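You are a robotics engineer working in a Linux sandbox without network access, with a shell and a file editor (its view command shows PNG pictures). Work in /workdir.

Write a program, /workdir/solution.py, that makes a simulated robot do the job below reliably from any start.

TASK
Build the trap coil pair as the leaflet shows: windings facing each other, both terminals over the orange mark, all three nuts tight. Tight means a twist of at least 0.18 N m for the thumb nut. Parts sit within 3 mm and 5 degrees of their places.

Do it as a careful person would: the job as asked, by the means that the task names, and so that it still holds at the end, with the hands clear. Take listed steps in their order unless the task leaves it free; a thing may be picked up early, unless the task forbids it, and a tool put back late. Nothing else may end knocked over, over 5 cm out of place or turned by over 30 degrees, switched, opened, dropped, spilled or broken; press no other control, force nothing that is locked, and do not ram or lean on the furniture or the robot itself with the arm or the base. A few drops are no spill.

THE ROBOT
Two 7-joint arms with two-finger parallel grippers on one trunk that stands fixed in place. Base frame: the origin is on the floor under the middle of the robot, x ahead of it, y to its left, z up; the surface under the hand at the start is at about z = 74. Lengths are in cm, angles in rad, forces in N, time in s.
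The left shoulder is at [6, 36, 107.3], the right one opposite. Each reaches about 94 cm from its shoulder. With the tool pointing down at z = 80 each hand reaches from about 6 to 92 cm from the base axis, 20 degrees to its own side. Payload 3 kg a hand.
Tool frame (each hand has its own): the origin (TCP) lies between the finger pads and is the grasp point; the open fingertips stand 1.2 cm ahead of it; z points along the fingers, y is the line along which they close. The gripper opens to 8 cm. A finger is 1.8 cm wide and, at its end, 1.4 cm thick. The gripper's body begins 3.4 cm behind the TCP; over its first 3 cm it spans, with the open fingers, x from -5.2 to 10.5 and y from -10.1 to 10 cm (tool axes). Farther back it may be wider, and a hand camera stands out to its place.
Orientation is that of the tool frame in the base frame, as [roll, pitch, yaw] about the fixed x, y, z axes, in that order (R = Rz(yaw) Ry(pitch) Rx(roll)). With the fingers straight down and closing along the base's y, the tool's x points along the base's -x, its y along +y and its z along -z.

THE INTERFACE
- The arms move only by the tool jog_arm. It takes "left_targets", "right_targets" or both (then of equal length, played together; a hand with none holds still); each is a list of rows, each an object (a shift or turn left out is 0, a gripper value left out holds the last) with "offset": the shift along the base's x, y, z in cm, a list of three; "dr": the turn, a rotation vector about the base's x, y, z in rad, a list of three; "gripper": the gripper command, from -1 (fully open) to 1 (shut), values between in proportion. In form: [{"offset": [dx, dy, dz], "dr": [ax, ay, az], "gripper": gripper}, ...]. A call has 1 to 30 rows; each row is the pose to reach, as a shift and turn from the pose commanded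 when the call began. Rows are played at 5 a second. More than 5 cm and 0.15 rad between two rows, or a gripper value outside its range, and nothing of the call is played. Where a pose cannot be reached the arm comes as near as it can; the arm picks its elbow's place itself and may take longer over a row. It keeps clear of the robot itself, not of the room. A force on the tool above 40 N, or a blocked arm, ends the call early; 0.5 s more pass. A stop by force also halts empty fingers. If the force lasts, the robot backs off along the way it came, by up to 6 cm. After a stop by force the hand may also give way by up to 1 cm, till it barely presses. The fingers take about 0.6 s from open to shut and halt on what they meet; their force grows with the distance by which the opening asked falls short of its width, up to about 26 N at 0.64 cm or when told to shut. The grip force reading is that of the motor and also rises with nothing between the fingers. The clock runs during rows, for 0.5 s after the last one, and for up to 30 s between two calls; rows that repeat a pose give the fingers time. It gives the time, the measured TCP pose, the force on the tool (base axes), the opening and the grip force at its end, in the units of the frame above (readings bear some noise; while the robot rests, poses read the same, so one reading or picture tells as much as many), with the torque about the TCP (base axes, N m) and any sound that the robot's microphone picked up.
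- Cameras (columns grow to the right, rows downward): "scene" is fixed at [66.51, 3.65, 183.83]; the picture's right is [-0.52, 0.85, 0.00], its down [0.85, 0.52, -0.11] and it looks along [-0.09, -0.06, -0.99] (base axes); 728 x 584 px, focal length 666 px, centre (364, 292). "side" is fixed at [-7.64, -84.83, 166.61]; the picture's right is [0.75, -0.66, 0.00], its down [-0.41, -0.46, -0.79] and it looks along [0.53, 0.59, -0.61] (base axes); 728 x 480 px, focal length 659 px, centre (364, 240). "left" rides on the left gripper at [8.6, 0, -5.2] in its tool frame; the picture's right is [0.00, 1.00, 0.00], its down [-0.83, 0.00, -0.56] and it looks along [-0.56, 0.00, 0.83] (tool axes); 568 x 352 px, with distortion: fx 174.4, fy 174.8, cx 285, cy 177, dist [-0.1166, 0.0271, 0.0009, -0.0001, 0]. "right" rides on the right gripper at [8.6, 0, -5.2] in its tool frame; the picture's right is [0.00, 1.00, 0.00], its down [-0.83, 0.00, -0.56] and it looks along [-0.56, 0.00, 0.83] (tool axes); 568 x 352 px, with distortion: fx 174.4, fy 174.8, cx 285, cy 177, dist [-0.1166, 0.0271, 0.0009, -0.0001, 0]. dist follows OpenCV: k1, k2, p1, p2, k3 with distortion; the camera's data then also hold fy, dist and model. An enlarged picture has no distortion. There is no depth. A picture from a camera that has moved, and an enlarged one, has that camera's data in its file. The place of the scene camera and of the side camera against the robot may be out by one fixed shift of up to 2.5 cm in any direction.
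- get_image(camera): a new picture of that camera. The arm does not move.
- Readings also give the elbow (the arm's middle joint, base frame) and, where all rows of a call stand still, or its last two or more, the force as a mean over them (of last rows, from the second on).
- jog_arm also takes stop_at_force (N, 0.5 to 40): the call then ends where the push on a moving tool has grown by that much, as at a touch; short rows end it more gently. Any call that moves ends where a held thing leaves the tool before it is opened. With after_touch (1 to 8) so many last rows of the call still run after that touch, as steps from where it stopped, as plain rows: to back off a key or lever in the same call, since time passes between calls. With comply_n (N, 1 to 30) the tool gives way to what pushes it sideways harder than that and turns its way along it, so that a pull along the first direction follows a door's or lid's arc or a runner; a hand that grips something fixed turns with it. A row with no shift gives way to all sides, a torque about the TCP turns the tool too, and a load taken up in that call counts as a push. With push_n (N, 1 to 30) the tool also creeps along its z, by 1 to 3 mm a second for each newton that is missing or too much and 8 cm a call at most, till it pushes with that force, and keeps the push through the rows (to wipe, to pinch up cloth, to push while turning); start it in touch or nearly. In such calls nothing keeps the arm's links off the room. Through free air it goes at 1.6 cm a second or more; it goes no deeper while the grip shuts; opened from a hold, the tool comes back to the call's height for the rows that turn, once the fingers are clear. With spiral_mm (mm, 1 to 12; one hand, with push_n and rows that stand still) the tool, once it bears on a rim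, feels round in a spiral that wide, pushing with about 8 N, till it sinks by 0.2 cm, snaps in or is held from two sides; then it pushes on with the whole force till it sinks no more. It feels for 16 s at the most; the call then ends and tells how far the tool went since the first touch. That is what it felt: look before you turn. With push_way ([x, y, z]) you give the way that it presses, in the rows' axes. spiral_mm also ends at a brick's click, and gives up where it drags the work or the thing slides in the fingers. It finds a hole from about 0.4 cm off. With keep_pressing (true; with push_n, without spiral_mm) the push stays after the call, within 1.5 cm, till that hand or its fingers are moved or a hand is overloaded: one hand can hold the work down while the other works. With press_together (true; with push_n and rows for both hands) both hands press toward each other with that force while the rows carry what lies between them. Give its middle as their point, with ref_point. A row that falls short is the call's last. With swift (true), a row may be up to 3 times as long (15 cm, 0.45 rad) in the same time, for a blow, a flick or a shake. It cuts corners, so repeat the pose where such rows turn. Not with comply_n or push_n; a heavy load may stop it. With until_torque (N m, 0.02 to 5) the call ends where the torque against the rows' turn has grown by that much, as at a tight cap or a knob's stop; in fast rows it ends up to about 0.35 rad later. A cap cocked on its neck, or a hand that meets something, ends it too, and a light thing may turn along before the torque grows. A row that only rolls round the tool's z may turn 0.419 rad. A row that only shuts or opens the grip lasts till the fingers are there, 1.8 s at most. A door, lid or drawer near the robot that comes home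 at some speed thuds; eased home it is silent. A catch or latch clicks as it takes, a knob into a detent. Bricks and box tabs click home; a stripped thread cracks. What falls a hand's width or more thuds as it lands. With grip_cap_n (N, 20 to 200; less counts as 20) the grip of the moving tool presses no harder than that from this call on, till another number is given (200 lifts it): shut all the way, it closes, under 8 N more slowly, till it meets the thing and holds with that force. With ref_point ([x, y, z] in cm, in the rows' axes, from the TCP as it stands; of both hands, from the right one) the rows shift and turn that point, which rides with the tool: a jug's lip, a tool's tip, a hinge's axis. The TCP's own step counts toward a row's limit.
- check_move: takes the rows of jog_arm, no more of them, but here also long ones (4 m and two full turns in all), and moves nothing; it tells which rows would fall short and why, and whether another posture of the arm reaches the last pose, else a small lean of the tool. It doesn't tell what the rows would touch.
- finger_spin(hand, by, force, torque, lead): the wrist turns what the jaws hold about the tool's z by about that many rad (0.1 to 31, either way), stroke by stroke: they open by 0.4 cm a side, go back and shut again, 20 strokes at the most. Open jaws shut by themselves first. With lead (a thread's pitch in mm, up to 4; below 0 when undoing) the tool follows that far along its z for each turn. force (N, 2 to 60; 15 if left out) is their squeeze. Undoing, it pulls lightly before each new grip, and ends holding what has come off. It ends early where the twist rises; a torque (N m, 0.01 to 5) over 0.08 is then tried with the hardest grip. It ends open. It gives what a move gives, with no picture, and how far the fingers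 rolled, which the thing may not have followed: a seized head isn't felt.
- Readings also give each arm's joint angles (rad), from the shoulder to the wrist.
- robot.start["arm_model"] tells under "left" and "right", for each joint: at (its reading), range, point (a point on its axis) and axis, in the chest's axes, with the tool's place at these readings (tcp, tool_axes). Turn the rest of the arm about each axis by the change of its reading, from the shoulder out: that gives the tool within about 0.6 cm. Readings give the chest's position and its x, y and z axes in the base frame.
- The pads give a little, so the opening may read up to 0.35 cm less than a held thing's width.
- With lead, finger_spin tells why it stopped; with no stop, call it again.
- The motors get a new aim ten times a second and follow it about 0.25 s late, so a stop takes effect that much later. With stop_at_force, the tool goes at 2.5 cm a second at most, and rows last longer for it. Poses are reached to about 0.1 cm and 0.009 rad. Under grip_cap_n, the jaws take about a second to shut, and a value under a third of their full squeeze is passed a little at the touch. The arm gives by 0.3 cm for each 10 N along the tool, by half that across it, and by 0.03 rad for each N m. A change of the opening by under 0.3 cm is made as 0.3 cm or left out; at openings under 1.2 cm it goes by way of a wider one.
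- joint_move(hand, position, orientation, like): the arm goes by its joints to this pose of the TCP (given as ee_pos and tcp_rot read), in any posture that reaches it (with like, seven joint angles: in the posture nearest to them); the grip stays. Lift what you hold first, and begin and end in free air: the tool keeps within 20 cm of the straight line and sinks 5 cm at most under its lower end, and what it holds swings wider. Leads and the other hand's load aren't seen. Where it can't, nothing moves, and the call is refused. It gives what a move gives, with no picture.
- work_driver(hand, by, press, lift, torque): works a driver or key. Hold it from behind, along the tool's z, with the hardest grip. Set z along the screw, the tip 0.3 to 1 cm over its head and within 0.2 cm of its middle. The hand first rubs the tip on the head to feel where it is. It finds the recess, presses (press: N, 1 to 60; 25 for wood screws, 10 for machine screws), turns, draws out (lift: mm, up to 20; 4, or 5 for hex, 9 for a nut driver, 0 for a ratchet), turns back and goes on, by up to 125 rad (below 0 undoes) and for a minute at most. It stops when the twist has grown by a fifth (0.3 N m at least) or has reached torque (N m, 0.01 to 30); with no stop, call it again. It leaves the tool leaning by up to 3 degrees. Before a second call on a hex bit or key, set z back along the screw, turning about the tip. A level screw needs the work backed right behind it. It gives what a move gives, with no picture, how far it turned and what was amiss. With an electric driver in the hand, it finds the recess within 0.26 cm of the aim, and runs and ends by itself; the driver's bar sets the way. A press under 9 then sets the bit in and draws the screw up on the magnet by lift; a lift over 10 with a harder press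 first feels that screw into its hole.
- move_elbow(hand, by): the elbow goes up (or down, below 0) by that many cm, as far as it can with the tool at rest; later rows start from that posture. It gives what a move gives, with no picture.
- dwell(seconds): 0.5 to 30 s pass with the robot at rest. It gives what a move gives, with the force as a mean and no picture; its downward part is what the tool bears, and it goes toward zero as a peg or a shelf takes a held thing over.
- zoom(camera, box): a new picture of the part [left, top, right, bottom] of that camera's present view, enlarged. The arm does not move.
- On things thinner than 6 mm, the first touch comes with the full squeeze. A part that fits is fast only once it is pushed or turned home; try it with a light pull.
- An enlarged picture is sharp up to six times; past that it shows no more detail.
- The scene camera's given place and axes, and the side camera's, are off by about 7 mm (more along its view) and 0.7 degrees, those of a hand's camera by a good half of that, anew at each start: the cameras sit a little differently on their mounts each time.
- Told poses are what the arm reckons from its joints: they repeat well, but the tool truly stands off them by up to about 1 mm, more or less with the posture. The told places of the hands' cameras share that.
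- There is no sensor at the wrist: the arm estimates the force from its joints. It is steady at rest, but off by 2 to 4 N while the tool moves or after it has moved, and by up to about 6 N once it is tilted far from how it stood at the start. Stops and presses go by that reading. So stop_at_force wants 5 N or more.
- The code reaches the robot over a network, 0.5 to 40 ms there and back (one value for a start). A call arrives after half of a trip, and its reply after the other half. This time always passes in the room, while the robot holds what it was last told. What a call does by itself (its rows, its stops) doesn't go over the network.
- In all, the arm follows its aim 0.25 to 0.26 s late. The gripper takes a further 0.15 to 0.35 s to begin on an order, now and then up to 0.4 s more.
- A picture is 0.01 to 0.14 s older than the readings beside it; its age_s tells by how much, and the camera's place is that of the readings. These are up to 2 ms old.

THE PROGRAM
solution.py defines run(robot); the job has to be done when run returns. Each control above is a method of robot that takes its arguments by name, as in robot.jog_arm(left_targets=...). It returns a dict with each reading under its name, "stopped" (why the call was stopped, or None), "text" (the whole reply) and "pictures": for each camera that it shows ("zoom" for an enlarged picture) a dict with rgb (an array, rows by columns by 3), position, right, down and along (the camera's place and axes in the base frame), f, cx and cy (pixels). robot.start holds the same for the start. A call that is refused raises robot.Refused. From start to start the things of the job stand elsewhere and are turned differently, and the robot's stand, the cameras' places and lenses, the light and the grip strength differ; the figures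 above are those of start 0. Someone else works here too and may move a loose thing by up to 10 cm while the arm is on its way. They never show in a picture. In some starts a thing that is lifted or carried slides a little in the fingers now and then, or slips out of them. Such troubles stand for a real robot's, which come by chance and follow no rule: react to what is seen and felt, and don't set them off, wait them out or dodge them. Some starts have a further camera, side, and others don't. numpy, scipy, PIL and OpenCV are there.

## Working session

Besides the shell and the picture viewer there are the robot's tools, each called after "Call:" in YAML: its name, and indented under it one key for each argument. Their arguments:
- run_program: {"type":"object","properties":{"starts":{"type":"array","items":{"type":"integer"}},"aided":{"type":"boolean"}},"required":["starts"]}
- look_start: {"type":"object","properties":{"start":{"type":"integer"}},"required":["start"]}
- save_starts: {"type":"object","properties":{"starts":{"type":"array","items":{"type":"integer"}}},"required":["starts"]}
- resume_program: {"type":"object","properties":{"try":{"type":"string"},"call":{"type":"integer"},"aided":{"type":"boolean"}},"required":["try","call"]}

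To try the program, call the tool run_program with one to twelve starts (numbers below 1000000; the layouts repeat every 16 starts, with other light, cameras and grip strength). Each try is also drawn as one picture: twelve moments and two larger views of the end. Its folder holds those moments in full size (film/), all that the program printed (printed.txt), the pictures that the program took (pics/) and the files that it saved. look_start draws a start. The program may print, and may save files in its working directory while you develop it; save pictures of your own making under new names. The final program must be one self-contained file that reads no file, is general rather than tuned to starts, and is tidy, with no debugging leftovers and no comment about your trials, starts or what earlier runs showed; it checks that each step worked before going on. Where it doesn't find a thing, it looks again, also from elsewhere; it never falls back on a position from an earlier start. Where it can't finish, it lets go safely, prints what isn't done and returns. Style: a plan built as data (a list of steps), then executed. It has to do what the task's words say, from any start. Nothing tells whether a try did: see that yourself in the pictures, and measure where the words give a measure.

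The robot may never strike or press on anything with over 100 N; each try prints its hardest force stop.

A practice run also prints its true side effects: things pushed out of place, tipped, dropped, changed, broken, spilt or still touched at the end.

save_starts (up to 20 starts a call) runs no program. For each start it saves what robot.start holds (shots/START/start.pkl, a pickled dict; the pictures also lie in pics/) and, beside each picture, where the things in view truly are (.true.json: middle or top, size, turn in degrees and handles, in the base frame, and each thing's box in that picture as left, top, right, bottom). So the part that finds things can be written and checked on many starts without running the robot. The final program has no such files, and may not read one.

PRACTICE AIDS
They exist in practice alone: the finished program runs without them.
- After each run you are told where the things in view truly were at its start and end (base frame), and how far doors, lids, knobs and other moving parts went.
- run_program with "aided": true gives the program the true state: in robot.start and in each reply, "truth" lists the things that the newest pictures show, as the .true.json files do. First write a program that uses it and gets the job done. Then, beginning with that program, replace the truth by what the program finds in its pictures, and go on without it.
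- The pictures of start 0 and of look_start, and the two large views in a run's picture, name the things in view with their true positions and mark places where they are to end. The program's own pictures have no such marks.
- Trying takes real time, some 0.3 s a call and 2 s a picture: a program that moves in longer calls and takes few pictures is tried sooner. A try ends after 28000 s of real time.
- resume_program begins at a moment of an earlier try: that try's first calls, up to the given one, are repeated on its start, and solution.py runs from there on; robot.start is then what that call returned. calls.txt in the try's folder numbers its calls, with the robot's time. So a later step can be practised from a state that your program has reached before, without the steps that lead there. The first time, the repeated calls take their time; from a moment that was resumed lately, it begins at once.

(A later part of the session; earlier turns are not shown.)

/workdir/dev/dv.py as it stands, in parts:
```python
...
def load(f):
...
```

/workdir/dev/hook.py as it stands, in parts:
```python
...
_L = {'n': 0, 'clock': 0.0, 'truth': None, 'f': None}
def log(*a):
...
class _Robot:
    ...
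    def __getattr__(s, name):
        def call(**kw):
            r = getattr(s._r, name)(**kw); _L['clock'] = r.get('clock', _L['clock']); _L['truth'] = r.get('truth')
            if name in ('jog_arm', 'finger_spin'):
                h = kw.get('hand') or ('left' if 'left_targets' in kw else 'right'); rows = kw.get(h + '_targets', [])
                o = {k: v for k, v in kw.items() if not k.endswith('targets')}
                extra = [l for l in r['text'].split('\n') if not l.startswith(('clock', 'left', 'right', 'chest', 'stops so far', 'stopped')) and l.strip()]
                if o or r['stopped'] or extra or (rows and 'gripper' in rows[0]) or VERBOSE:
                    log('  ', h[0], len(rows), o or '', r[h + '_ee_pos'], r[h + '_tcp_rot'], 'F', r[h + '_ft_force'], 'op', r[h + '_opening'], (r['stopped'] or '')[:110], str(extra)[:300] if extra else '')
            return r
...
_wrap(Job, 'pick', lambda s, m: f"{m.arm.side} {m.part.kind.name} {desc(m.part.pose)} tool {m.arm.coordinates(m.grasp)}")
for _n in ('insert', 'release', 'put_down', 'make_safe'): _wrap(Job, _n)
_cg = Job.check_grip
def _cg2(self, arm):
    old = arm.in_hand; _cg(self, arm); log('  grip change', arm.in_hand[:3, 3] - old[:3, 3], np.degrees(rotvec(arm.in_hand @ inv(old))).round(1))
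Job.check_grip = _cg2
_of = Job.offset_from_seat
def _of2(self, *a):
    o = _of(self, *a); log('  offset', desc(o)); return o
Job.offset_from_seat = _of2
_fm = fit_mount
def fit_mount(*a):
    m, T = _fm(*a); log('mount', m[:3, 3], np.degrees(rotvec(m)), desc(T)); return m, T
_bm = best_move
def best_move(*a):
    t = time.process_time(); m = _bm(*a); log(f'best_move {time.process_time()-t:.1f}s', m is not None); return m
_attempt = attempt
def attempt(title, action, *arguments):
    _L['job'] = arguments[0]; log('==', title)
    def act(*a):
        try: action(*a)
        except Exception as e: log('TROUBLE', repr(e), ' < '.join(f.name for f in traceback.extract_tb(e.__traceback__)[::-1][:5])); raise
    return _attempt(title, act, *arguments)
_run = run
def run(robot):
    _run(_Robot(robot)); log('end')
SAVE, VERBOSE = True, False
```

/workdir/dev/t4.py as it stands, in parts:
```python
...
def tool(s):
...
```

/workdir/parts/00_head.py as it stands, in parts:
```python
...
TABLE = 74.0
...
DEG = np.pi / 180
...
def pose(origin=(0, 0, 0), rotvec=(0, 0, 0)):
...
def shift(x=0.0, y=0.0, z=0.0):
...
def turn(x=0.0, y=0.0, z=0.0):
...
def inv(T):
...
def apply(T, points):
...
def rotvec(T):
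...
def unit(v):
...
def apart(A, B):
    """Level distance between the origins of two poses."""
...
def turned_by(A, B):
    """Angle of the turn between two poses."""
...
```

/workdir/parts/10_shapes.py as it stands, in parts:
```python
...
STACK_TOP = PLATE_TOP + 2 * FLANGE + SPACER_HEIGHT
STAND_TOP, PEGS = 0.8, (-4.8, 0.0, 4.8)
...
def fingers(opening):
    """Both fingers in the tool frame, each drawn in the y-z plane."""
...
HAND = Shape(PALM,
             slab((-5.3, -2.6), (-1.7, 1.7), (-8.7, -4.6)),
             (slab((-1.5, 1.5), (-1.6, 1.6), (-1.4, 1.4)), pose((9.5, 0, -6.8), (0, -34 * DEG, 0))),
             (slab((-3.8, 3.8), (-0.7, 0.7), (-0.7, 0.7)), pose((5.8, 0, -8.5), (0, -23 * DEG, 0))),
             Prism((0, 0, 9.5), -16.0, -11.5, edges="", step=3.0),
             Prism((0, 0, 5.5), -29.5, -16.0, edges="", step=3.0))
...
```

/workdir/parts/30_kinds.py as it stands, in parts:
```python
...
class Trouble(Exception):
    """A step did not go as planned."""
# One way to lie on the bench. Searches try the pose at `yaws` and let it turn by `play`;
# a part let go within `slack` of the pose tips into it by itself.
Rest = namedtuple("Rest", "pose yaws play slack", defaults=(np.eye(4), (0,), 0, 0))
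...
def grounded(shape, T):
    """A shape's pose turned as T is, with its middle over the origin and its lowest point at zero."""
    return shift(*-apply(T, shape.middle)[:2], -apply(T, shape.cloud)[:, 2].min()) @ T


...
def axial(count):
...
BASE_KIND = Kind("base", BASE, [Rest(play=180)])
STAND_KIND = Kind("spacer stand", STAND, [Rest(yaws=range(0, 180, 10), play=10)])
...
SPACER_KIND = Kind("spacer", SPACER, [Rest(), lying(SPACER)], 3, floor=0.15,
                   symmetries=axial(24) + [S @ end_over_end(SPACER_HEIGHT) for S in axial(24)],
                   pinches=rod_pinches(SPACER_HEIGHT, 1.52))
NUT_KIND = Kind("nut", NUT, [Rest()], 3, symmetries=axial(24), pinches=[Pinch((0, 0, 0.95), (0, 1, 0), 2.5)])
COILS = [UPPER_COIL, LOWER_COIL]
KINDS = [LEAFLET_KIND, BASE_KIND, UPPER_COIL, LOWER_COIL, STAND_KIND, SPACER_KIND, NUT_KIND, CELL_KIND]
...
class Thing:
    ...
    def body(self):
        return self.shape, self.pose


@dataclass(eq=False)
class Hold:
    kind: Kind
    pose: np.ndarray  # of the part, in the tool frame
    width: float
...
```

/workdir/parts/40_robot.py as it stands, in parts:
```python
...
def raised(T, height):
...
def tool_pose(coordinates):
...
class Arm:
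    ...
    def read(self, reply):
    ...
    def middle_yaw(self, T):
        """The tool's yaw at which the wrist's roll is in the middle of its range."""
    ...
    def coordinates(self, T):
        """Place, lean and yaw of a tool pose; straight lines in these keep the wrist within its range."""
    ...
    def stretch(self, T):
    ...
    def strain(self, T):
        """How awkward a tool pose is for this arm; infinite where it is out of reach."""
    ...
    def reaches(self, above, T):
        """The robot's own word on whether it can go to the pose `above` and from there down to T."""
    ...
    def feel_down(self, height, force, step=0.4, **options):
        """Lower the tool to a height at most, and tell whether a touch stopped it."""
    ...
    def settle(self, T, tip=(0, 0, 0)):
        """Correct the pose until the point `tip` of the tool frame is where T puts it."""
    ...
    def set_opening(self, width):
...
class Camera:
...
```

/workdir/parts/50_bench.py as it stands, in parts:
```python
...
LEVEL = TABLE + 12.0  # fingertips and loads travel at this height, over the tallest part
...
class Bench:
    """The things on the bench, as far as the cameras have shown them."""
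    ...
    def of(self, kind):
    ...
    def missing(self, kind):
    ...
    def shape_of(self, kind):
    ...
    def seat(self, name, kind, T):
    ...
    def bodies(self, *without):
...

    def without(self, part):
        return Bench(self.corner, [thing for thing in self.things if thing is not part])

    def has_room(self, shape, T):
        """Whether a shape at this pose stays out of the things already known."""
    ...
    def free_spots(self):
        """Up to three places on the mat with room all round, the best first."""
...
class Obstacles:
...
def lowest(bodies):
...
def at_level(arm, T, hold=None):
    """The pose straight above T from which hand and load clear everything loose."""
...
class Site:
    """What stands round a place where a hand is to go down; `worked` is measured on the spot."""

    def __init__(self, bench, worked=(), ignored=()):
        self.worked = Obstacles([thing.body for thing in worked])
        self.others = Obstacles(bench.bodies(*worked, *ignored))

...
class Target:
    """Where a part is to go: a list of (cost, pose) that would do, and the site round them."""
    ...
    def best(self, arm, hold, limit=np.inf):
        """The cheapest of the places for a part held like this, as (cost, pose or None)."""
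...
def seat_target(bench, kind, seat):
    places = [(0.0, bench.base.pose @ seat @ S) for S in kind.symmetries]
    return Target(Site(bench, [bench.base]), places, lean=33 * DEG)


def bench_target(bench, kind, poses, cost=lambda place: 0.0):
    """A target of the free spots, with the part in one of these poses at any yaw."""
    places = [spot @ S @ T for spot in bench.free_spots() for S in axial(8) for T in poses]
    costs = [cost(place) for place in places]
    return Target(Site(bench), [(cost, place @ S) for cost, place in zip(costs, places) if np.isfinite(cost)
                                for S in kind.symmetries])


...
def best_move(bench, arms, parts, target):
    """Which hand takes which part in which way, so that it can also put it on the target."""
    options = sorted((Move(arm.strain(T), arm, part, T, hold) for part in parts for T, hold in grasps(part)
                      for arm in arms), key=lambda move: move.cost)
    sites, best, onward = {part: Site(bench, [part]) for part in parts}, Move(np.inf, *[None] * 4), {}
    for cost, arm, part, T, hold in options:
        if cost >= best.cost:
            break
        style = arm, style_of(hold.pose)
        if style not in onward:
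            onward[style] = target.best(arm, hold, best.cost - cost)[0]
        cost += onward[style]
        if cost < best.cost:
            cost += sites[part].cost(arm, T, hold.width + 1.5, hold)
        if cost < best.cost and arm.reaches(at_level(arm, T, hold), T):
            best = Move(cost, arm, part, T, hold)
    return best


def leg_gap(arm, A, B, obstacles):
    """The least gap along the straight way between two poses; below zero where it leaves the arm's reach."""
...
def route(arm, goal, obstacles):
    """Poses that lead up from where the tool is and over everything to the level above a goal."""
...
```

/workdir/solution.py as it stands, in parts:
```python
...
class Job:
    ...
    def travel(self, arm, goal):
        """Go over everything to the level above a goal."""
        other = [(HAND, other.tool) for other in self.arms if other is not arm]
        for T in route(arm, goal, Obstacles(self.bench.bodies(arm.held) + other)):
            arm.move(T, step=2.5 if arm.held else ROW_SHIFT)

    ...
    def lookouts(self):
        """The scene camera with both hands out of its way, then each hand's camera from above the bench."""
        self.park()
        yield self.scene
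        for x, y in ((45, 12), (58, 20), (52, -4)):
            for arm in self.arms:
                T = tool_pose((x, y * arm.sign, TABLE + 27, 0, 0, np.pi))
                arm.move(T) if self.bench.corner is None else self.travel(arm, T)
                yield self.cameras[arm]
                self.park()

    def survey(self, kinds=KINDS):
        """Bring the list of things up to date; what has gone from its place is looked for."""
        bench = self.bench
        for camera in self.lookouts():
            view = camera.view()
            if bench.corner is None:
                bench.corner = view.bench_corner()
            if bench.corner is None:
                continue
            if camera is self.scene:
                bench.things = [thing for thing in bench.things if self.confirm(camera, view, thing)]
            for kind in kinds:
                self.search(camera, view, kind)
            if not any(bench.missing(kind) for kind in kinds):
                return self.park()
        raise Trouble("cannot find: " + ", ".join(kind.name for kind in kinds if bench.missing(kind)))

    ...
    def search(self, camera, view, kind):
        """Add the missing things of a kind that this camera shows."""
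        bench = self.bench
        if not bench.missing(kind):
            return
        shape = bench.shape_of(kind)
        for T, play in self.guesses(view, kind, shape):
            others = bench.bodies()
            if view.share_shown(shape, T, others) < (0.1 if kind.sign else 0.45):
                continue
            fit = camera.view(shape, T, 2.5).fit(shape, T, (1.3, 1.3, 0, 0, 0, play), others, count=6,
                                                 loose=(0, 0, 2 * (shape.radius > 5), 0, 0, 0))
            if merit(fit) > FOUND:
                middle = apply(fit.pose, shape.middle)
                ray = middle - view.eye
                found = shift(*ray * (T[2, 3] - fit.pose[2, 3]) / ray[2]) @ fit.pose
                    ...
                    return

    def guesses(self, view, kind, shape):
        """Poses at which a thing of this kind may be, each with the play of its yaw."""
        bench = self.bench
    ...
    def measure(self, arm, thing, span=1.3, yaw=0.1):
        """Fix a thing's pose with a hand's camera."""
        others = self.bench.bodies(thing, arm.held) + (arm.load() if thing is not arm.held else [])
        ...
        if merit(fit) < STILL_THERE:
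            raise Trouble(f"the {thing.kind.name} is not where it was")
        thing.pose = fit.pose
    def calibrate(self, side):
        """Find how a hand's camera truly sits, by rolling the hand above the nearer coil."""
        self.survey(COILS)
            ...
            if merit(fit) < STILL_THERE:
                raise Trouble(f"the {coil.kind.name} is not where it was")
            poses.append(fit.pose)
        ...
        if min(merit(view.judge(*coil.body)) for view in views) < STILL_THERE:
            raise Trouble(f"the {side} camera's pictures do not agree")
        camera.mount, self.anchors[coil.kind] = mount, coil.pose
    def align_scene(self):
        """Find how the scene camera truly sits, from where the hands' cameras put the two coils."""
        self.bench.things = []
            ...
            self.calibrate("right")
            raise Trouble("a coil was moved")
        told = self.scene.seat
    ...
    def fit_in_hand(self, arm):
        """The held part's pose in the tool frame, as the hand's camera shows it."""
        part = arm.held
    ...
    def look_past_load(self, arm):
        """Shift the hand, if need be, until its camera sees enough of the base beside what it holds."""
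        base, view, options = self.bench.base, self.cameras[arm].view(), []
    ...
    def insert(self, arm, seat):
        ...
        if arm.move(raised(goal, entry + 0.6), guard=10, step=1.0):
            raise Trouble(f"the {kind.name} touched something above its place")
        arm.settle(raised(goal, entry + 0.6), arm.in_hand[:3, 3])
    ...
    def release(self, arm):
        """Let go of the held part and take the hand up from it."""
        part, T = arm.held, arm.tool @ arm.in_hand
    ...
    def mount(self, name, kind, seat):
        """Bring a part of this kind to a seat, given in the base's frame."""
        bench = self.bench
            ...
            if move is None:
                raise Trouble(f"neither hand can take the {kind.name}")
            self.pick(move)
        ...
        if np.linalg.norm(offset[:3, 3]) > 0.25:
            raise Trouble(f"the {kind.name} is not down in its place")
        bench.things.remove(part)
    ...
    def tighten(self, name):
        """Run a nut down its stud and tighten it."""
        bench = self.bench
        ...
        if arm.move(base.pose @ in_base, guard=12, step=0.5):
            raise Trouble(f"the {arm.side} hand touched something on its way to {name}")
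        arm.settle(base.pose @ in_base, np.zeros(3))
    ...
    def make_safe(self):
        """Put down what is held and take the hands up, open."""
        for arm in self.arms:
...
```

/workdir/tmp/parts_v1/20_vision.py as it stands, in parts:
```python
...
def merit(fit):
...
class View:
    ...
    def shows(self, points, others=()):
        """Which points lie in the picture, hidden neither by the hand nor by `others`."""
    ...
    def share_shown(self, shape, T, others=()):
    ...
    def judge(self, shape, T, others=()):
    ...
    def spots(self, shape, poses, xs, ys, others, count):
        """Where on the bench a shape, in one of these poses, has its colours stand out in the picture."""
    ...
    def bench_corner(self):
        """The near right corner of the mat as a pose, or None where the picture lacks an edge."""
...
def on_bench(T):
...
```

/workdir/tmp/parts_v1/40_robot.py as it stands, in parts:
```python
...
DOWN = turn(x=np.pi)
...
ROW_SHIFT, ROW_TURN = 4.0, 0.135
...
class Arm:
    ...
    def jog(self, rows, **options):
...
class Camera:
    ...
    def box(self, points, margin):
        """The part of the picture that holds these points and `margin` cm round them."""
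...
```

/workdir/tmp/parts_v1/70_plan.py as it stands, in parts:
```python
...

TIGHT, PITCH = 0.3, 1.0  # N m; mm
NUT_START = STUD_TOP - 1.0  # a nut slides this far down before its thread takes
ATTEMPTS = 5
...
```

```bash
cd /workdir && python - <<'E'
p='parts/50_bench.py'; s=open(p).read()
s=s.replace('''    def without(self, part):
        return Bench(self.corner, [thing for thing in self.things if thing is not part])''','''    def without(self, *parts):
        return Bench(self.corner, [thing for thing in self.things if thing not in parts])''')
s=s.replace('''    def __init__(self, bench, worked=(), ignored=()):
        self.worked = Obstacles([thing.body for thing in worked])
        self.others = Obstacles(bench.bodies(*worked, *ignored))''','''    def __init__(self, bench, *worked):
        self.worked = Obstacles([thing.body for thing in worked])
        self.others = Obstacles(bench.bodies(*worked))''')
s=s.replace('Site(bench, [bench.base])','Site(bench, bench.base)').replace('Site(bench, [part])','Site(bench, part)')
s=s.replace('''def bench_target(bench, kind, poses, cost=lambda place: 0.0):
    """A target of the free spots, with the part in one of these poses at any yaw."""
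    places = [spot @ S @ T for spot in bench.free_spots() for S in axial(8) for T in poses]
    costs = [cost(place) for place in places]
    return Target(Site(bench), [(cost, place @ S) for cost, place in zip(costs, places) if np.isfinite(cost)
                                for S in kind.symmetries])
''','''def bench_target(bench, kind, rest, onward=lambda place: 0.0):
    """A target for letting a part come to a rest on a free spot; `onward` prices what follows from there."""
    tilts = {-rest.slack * DEG, 0.0, rest.slack * DEG}
    poses = [(abs(tilt), grounded(kind.shape, turn(y=tilt) @ rest.pose @ S))
             for tilt in tilts for S in kind.symmetries]
    frames = [spot @ S for spot in bench.free_spots() for S in axial(8)]
    costs = [onward(frame @ rest.pose) for frame in frames]
    return Target(Site(bench), [(cost + 10 * tilt, frame @ T) for cost, frame in zip(costs, frames)
                                for tilt, T in poses if np.isfinite(cost)])
''')
open(p,'w').write(s)
p='parts/30_kinds.py'; s=open(p).read()
s=s.replace('''    """A shape's pose turned as T is, with its middle over the origin and its lowest point at zero."""
    return shift(*-apply(T, shape.middle)[:2], -apply(T, shape.cloud)[:, 2].min()) @ T''','''    """A shape's pose turned as T is, with its middle over the origin and its lowest point on the ground."""
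    return shift(*-apply(T, shape.middle)[:2], -apply(T, shape.cloud)[:, 2].min()) @ T''')
s=s.replace("# a part let go within `slack` of the pose tips into it by itself.","# a part let go within `slack` of the pose tips into it by itself. All three are in degrees.")
open(p,'w').write(s)
E
cat > parts/60_job.py <<'E'
# ---------------------------------------------------------------- looking

FOUND, STILL_THERE = 0.47, 0.36  # least merit of a fit: of a new find, and of a thing where it is expected
TIGHT, PITCH = 0.3, 1.0  # the twist put on a nut, in N m, and its thread's pitch, in mm


class Job:
    def __init__(self, robot):
        self.robot, self.bench = robot, Bench()
        self.arms = [Arm(robot, side) for side in ("left", "right")]
        self.cameras = {arm: Camera(robot, arm.side, arm) for arm in self.arms}
        self.scene = Camera(robot, "scene")
        self.anchors = {}  # kind of coil: its pose as a hand's camera measured it

    def travel(self, arm, goal):
        """Go over everything to the level above a goal."""
        if self.bench.corner is None:
            return arm.move(goal)
        other = [(HAND, other.tool) for other in self.arms if other is not arm]
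        for T in route(arm, goal, Obstacles(self.bench.bodies() + other)):
            arm.move(T, step=2.5 if arm.hold else ROW_SHIFT)

    def park(self):
        for arm in self.arms:
            if apart(arm.tool, arm.home) > 2:
                self.travel(arm, arm.home)

    def lookouts(self):
        """The scene camera with both hands out of its way, then each hand's camera from above the bench."""
        self.park()
        yield self.scene
        for (x, y), arm in itertools.product(((45, 12), (58, 20), (52, -4)), self.arms):
            self.travel(arm, tool_pose((x, y * arm.sign, TABLE + 27, 0, 0, np.pi)))
            yield self.cameras[arm]
            self.park()

    def survey(self, kinds=KINDS):
        """Bring the list of things up to date; what has gone from its place is looked for."""
        bench = self.bench
        for camera in self.lookouts():
            view = camera.view()
            if bench.corner is None:
                bench.corner = view.bench_corner()
            if bench.corner is None:
                continue
            if camera is self.scene:
                bench.things = [thing for thing in bench.things if self.confirm(view, thing)]
            for kind in kinds:
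                self.search(camera, view, kind)
            if not any(bench.missing(kind) for kind in kinds):
                return self.park()
        raise Trouble("cannot find: " + ", ".join(kind.name for kind in kinds if bench.missing(kind)))

    def confirm(self, view, thing):
        """Whether the scene camera shows a thing where it was, or has no sight of that place."""
        others = self.bench.bodies(thing)
        if thing.doubted or view.share_shown(*thing.body, others) < 0.15:
            return not thing.doubted
        span = (0.6, 0.6, 0, 0, 0, 0.04 * thing.shows_yaw)
        fit = view.fit(*thing.body, span, others)
        if merit(fit) < FOUND + 0.1:
            fit = self.scene.view(*thing.body).fit(*thing.body, span, others)
        if merit(fit) > FOUND:
            thing.pose = fit.pose
        return merit(fit) > FOUND

    def search(self, camera, view, kind):
        """Add the missing things of a kind that this camera shows."""
        bench = self.bench
        if not bench.missing(kind):
            return
        shape = bench.shape_of(kind)
        for T, play in self.guesses(view, kind, shape):
            others = bench.bodies()
            if view.share_shown(shape, T, others) < (0.1 if kind.sign else 0.45):
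                continue
            fit = camera.view(shape, T, 2.5).fit(shape, T, (1.3, 1.3, 0, 0, 0, play * DEG), others, count=6,
                                                 loose=(0, 0, 2 * (shape.radius > 5), 0, 0, 0))
            if merit(fit) > FOUND:
                ray = apply(fit.pose, shape.middle) - view.eye
                found = shift(*ray * (T[2, 3] - fit.pose[2, 3]) / ray[2]) @ fit.pose
                if bench.has_room(shape, found):
                    bench.things.append(Thing(kind, found, shape))
                if not bench.missing(kind):
                    return

    def guesses(self, view, kind, shape):
        """Poses at which a thing of this kind may be, each with the play of its yaw."""
        bench = self.bench
        if kind is SPACER_KIND:
            for stand, x in itertools.product(bench.of(STAND_KIND), PEGS):
                yield stand.pose @ shift(x, 0, STAND_TOP), 0
        xs, ys = bench.corner[0, 3] + np.arange(1, 53, 0.3), bench.corner[1, 3] + np.arange(1, 78, 0.3)
        for rest in kind.rests:
            poses = [turn(z=yaw * DEG) @ rest.pose for yaw in rest.yaws]
            for T in view.spots(kind.sign or shape, poses, xs, ys, bench.bodies(), kind.count + 3):
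                yield T, rest.play

    def measure(self, arm, thing, span=1.3):
        """Fix a thing's pose with a hand's camera."""
        view = self.cameras[arm].view(*thing.body, span + 0.7)
        fit = view.fit(*thing.body, (span, span, 0, 0, 0, 0.1 * thing.shows_yaw),
                       self.bench.bodies(thing) + arm.load())
        if merit(fit) < STILL_THERE:
            thing.doubted = True
            raise Trouble(f"the {thing.kind.name} is not where it was")
        thing.pose = fit.pose

    def calibrate(self, side):
        """Find how a hand's camera truly sits, by rolling the hand above the nearer coil."""
        self.survey(COILS)
        arm = next(arm for arm in self.arms if arm.side == side)
        camera = self.cameras[arm]
        coil = max((self.bench.of(kind)[0] for kind in COILS), key=lambda thing: arm.sign * thing.pose[1, 3])
        yaw, views, poses = arm.middle_yaw(coil.pose @ DOWN), [], []
        for roll, height, span in ((0, 15, 5), (-90, 15, 2.5), (-90, 9.5, 2.5), (90, 9.5, 2.5), (90, 15, 2.5)):
            T = tool_pose((*coil.pose[:2, 3], TABLE + height, 0, 0, yaw + roll * DEG))
            if views:
                arm.move(T)
            else:
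                self.travel(arm, T)
            views.append(camera.view(*coil.body, span))
            fit = views[-1].fit(*coil.body, (span, span, 0, 0, 0, 0.1), loose=(0, 0, 1.5, 0.02, 0.02, 0), count=6)
            if merit(fit) < STILL_THERE:
                raise Trouble(f"the {coil.kind.name} is not where it was")
            poses.append(fit.pose)
            coil.pose = on_bench(poses[0])
        mount, coil.pose = fit_mount(views, poses, coil.shape)
        if min(merit(view.judge(*coil.body)) for view in views) < STILL_THERE:
            raise Trouble(f"the {side} camera's pictures do not agree")
        camera.mount, self.anchors[coil.kind] = mount, coil.pose

    def align_scene(self):
        """Find how the scene camera truly sits, from where the hands' cameras put the two coils."""
        self.bench.things = []
        self.survey(COILS)
        seen, true = (np.array([complex(*T[:2, 3]) for T in poses]) for poses in (
            [self.bench.of(kind)[0].pose for kind in COILS], [self.anchors[kind] for kind in COILS]))
        factor = (true[1] - true[0]) / (seen[1] - seen[0])
        if abs(factor - 1) > 0.07:
            self.calibrate("left")
            self.calibrate("right")
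            raise Trouble("a coil was moved")
        told = self.scene.seat
        foot = true[0] + factor * (complex(*told[:2, 3]) - seen[0])
        eye = foot.real, foot.imag, TABLE + abs(factor) * (told[2, 3] - TABLE)
        self.scene.mount = inv(told) @ pose(eye, (0, 0, np.angle(factor))) @ pose(rotvec=rotvec(told))
        self.bench = Bench()

    # ------------------------------------------------------------ handling

    def fit_in_hand(self, arm):
        """The held part's pose in the tool frame, as the hand's camera shows it."""
        kind, (body,) = arm.hold.kind, arm.load()
        fit = self.cameras[arm].view(*body, 1.2).fit(*body, (0.6, 0, 0.9, 0, 0.2, 0.12 * (kind in COILS)),
                                                     loose=(0, 0.05, 0, 0.04, 0, 0.02), frame=arm.tool)
        if merit(fit) < STILL_THERE:
            raise Trouble(f"the {kind.name} does not sit right in the {arm.side} hand")
        return inv(arm.tool) @ fit.pose

    def check_grip(self, arm):
        """Take account of it where the camera shows that the part has slid in the fingers."""
        hold, seen = arm.hold, self.fit_in_hand(arm)
        eye = self.cameras[arm].seat[:3, 3]
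        before, now = (apply(T, hold.kind.shape.cloud) - eye for T in (hold.seen, seen))
        if np.linalg.norm(np.cross(unit(before), now), axis=1).mean() > 0.07:
            hold.pose, hold.seen = seen @ inv(hold.seen) @ hold.pose, seen

    def pick(self, move):
        arm, part, width, name = move.arm, move.part, move.hold.width, move.part.kind.name
        grasp = inv(part.pose) @ move.grasp
        arm.set_opening(width + 1.5)
        self.travel(arm, move.grasp)
        self.measure(arm, part)
        if np.isinf(Site(self.bench, part).cost(arm, part.pose @ grasp, width + 1.5)):
            raise Trouble(f"there is no room to take the {name}")
        arm.move(at_level(arm, part.pose @ grasp))
        if arm.feel_down(move.grasp[2, 3], 12, step=1.0):
            raise Trouble(f"the {arm.side} hand touched something on its way to the {name}")
        self.measure(arm, part, span=0.5)
        arm.settle(part.pose @ grasp)
        arm.set_opening(0)
        if abs(arm.opening - width) > 0.35:
            raise Trouble(f"the {arm.side} hand did not get hold of the {name}")
        self.measure(arm, part, span=0.4)
        arm.hold = Hold(part.kind, inv(arm.tool) @ part.pose @ grasp @ move.hold.pose, width)
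        self.bench.things.remove(part)
        arm.hold.seen = self.fit_in_hand(arm)
        arm.move(raised(arm.tool, 2.5), step=0.7)

    def aim(self, arm, target):
        """The best place of a target for the held part."""
        place = target.best(arm, arm.hold)[1]
        if place is None:
            raise Trouble(f"the {arm.hold.kind.name} cannot be put in its place as it is held")
        return place

    def look_past_load(self, arm):
        """Shift the hand, if need be, until its camera sees enough of the base beside what it holds."""
        base, view, options = self.bench.base, self.cameras[arm].view(), []
        obstacles = Obstacles(self.bench.bodies())
        for x, y in itertools.product((0, -4, -8), (0, 5, -5)):
            step = shift(*arm.tool[:2, :2] @ (x, y))
            T = step @ arm.tool
            if np.isfinite(arm.strain(T)) and leg_gap(arm, arm.tool, T, obstacles) > 0.8:
                shown = view.share_shown(base.shape, inv(step) @ base.pose, arm.load())
                options.append((shown - 0.03 * np.hypot(x, y), T))
        if options:
            arm.move(max(options, key=lambda option: option[0])[1], step=2.5)

    def insert(self, arm, seat):
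        """Bring the held part over its seat and lower it until it rests there."""
        bench, hold, kind = self.bench, arm.hold, arm.hold.kind
        place = inv(bench.base.pose) @ self.aim(arm, seat_target(bench, kind, seat))
        self.travel(arm, bench.base.pose @ place @ inv(hold.pose))
        if kind in COILS:
            self.look_past_load(arm)
        self.measure(arm, bench.base)
        self.check_grip(arm)
        goal = bench.base.pose @ place @ inv(hold.pose)
        if np.isinf(Site(bench, bench.base).cost(arm, goal, hold.width + 1.1)):
            raise Trouble(f"the hand has no room at the place of the {kind.name}")
        self.travel(arm, goal)
        entry = kind.entry - seat[2, 3]
        if arm.feel_down(goal[2, 3] + entry + 0.6, 10, step=1.0):
            raise Trouble(f"the {kind.name} touched something above its place")
        arm.settle(raised(goal, entry + 0.6), hold.pose[:3, 3])
        self.work_down(arm, goal[2, 3], entry)

    def work_down(self, arm, height, entry):
        """Lower a part to where the tool is at `height`; it meets its guide `entry` above that."""
        name, options = arm.hold.kind.name, {}
        for k, force in enumerate((7, 10, 10, 12, 12)):
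            if not arm.feel_down(height - 0.7, force, **options):
                raise Trouble(f"the {name} finds nothing to rest on")
            short = arm.tool[2, 3] - height
            if k in (1, 3) and short > max(0.35, entry - 0.5):
                arm.jog([{}] * 3, push_n=7, spiral_mm=4, push_way=[0, 0, -1])
            elif short < 0.35:
                return
            options = {"comply_n": 4} if short < entry - 0.5 else {}
        raise Trouble(f"the {name} does not go down")

    def release(self, arm):
        """Let go of the held part and take the hand up from it."""
        width, arm.hold = arm.hold.width, None
        arm.set_opening(width + 1.1)
        arm.move(raised(arm.tool, 2.0), step=0.7)
        arm.move(at_level(arm, raised(arm.tool, 3.0)), step=1.5)

    def put_down(self, arm, target):
        """Set the held part on the mat."""
        goal = self.aim(arm, target) @ inv(arm.hold.pose)
        self.travel(arm, goal)
        if not arm.feel_down(goal[2, 3] + 1.0, 10, step=1.0):
            arm.feel_down(goal[2, 3] - 0.3, 6, step=0.2)
        self.release(arm)

    def rearrange(self, kind, seat):
        """Move a part that no hand can bring straight to its seat to where and how it is better to take."""
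        for part, (k, rest) in itertools.product(self.bench.of(kind), enumerate(kind.rests)):
            bench = self.bench.without(part)
            onward = bench_target(bench, kind, kind.rests[k - 1]) if k else seat_target(bench, kind, seat)
            target = bench_target(bench, kind, rest, lambda place: best_move(
                bench, self.arms, [Thing(kind, place, kind.shape)], onward).cost)
            move = best_move(self.bench, self.arms, [part], target)
            if move.arm:
                self.pick(move)
                return self.put_down(move.arm, target)
        raise Trouble(f"neither hand can take the {kind.name}")

    def hover(self, T):
        """Bring a free hand above a tool pose, at the roll that suits it; returns the arm and that pose."""
        site = Site(self.bench, self.bench.base)
        options = [(arm.strain(T @ S), arm, T @ S) for arm in self.arms for S in axial(12)]
        for cost, arm, P in sorted(options, key=lambda option: option[0]):
            if np.isfinite(cost) and np.isfinite(site.cost(arm, P, 4.0)) and arm.reaches(at_level(arm, P), P):
                arm.set_opening(4.0)
                self.travel(arm, P)
                return arm, P
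        raise Trouble("neither hand reaches the place")

    def height_over_seat(self, arm, kind, seat):
        """How far above its seat the hand's camera shows a part to be."""
        base, camera = self.bench.base, self.cameras[arm]
        fit = camera.view(*base.body, 1.0).fit(*base.body, (0.6, 0.6, 0, 0, 0, 0.05),
                                               [(kind.shape, base.pose @ seat)])
        if merit(fit) > STILL_THERE:
            base.pose = fit.pose
        T = raised(base.pose @ seat, 0.3)
        fit = camera.view(kind.shape, T, 1.5).fit(kind.shape, T, (0, 0, 0.9, 0, 0, 0), [base.body],
                                                  loose=(0.03, 0.03, 0, 0.01, 0.01, 0))
        if merit(fit) < STILL_THERE:
            raise Trouble(f"the {kind.name} is not in its place")
        return (inv(base.pose @ seat) @ fit.pose)[2, 3]

    def twist(self, arm):
        """Grip a nut and turn it until it resists; returns the twist that it then bears."""
        arm.set_opening(0)
        before = arm.torque[2]
        arm.jog(arm.targets(arm.tool @ turn(z=0.03 * k) for k in range(1, 25)), until_torque=TIGHT)
        borne = arm.torque[2] - before
        arm.set_opening(4.0)
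        return borne

    # ------------------------------------------------------------ steps

    def mount(self, name, kind, seat):
        """Bring a part of this kind to a seat, given in the base's frame."""
        bench = self.bench
        for _ in range(4):
            self.survey()
            parts = bench.of(kind)
            move = best_move(bench, self.arms, parts, seat_target(bench.without(*parts), kind, seat))
            if move.arm:
                break
            self.rearrange(kind, seat)
        else:
            raise Trouble(f"no hand can bring the {kind.name} to its place")
        self.pick(move)
        self.insert(move.arm, seat)
        self.release(move.arm)
        if abs(self.height_over_seat(move.arm, kind, seat)) > 0.25:
            raise Trouble(f"the {kind.name} is not down in its place")
        bench.seat(name, kind, seat)

    def tighten(self, name):
        """Run a nut down its stud and tighten it."""
        bench = self.bench
        self.survey()
        home = shift(*bench.seated[name][1][:2, 3], STACK_TOP)
        arm, T = self.hover(bench.base.pose @ home @ shift(z=1.4) @ DOWN)
        grasp, stopped = inv(bench.base.pose) @ T, ""
        for _ in range(7):
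            del bench.seated[name]
            try:
                bench.base.shape = bench.shape_of(BASE_KIND)
                height = self.height_over_seat(arm, NUT_KIND, home)
            finally:
                bench.seat(name, NUT_KIND, home)
            bench.seat(name, NUT_KIND, raised(home, height))
            T = raised(bench.base.pose @ grasp, height)
            arm.move(at_level(arm, T))
            if arm.feel_down(T[2, 3], 12, step=0.6):
                raise Trouble(f"the {arm.side} hand touched something on its way to {name}")
            arm.settle(T)
            tight = "twist" in stopped and height < 0.15 and self.twist(arm) > 0.22
            if not tight:
                arm.read(self.robot.finger_spin(hand=arm.side, by=25, force=15, torque=TIGHT, lead=PITCH))
                stopped = arm.stopped
            arm.move(raised(arm.tool, 4.0), step=1.0)
            if tight:
                return bench.seat(name, NUT_KIND, home)
            self.travel(arm, T)
        raise Trouble(f"{name} does not come tight on the coil")

    def make_safe(self):
        """Put down what is held and take the hands up, open."""
        for arm in self.arms:
            if arm.hold:
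                kind, (body,) = arm.hold.kind, arm.load()
                arm.move(at_level(arm, arm.tool, arm.hold), step=0.7)
                targets = [bench_target(self.bench, kind, rest) for rest in kind.rests + [Rest(body[1])]]
                self.put_down(arm, next((target for target in targets if target.best(arm, arm.hold)[0] < np.inf),
                                        targets[0]))
            elif lowest(arm.bodies(arm.tool)) < LEVEL - 1:
                if arm.opening < 3.0:
                    arm.set_opening(3.6)
                arm.move(at_level(arm, arm.tool), step=1.0)


E
python - <<'E'
p='/workdir/parts/30_kinds.py'; s=open(p).read()
s=s.replace('''        return self.shape, self.pose

''','''        return self.shape, self.pose

    @property
    def shows_yaw(self):
        return abs(self.pose[2, 2]) < 0.5 or self.kind.rests[0].play > 0

''',1)
open(p,'w').write(s)
p='/workdir/parts/70_plan.py'; s=open(p).read()
s=s.replace("TIGHT, PITCH = 0.3, 1.0  # N m; mm\n","")
open(p,'w').write(s)
p='/workdir/dev/hook.py'; s=open(p).read()
s=s.replace('''            if name in ('jog_arm', 'finger_spin'):''','''            if name == 'check_move':
                _L['checks'] = _L.get('checks', 0) + 1
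                if 'fall short' in r['text']: log('  veto', r['text'][:170].replace('\\n', ' '))
            if name in ('jog_arm', 'finger_spin'):
                _L['text'] = r['text']''')
s=s.replace("""'F', r[h + '_ft_force'], 'op', r[h + '_opening'], (r['stopped'] or '')[:110],""","""'F', r[h + '_ft_force'], 'Tz', r[h + '_ft_torque'][2], 'op', r[h + '_opening'], (r['stopped'] or '')[:75].replace('the force on the tool changed by as much as was asked', 'TOUCH'),""")
a=s.index("_cg = Job.check_grip"); b=s.index("_fm = fit_mount")
s=s[:a]+'''_cg = Job.check_grip
def _cg2(self, arm):
    hold = arm.hold; old, f = hold.seen, self.fit_in_hand; box = []
    self.fit_in_hand = lambda a: box.append(f(a)) or box[0]
    try: _cg(self, arm)
    finally: del self.fit_in_hand
    eye = self.cameras[arm].seat[:3, 3]; b, n = (apply(T, hold.kind.shape.cloud) - eye for T in (old, box[0]))
    log('  grip change', hold.kind.name, box[0][:3, 3] - old[:3, 3], np.degrees(rotvec(box[0] @ inv(old))).round(1), 'img %.3f' % np.linalg.norm(np.cross(unit(b), n), axis=1).mean(), 'TAKEN' if hold.seen is not old else '')
Job.check_grip = _cg2
_of = Job.height_over_seat
def _of2(self, arm, kind, seat):
    o = _of(self, arm, kind, seat); log('  height', kind.name, round(o, 2), _nuts() if kind is NUT_KIND else ''); return o
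Job.height_over_seat = _of2
def _nuts(): return str([(t.get('middle'), t.get('turn')) if 'turn' in t else t for t in (_L['truth'] or []) if 'nut' in str(t.get('name'))])[:330]
_tw = Job.twist
def _tw2(self, arm):
    b = _tw(self, arm); self.cameras[arm].view(); log('  twist', round(b, 3), _nuts()); return b
Job.twist = _tw2
_gl = Arm.glide
def _gl2(self, T, step, **o):
    _gl(self, T, step, **o)
    if not self.stopped and (np.linalg.norm(self.tool[:3, 3] - T[:3, 3]) > 0.5 or turned_by(self.tool, T) > 0.04):
        log('  SHORT', self.coordinates(T), self.coordinates(self.tool), 'str %.1f' % self.stretch(T), [l for l in _L['text'].split('\\n') if l.startswith(self.side + '_j') or not l.startswith(('clock', 'left', 'right', 'chest'))])
Arm.glide = _gl2
'''+s[b:]
s=s.replace("log(f'best_move {time.process_time()-t:.1f}s', m is not None); return m","log(f'best_move {time.process_time()-t:.1f}s cost {m.cost:.1f} checks', _L.get('checks')); return m")
s=s.replace("for _n in ('insert', 'release', 'put_down', 'make_safe')","for _n in ('insert', 'release', 'put_down', 'rearrange')")
open(p,'w').write(s)
E
cat shots/1/pics/*scene.true.json | head -c 700; echo; cat > dev/t9.py <<'E'
from dv import *
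class R:
    Refused=Exception
    def __init__(s,k): s.start=pickle.load(open(f'/workdir/shots/{k}/start.pkl','rb'))
    def check_move(s,**k): return {'text':'every row is in reach'}
E
dev/build.sh ""
```

```text
{"time_s": 0.0, "things": [{"name": "coil base", "centre": [72.1, -8.3, 79.2], "size": [16.0, 15.0, 10.3], "yaw": -79.0, "tilt": 0, "foot_top_z": [74.0, 84.3], "box": [302, 240, 438, 376]}, {"name": "trap coil", "centre": [65.1, 17.2, 74.9], "size": [12.7, 13.4, 1.8], "yaw": -102.0, "tilt": 0, "foot_top_z": [74.0, 75.8], "box": [95, 282, 192, 388]}, {"name": "science cell", "centre": [80.5, -25.0, 76.8], "size": [3.0, 3.0, 5.6], "yaw": 114.0, "tilt": 0, "foot_top_z": [74.0, 79.6], "box": [500, 248, 536, 287]}, {"name": "trap coil", "centre": [61.7, -28.7, 74.9], "size": [12.7, 13.4, 1.8], "yaw": 80.0, "tilt": 180, "foot_top_z": [74.0, 75.8], "box": [465, 390, 551, 473]}, {"name": "coil space
```

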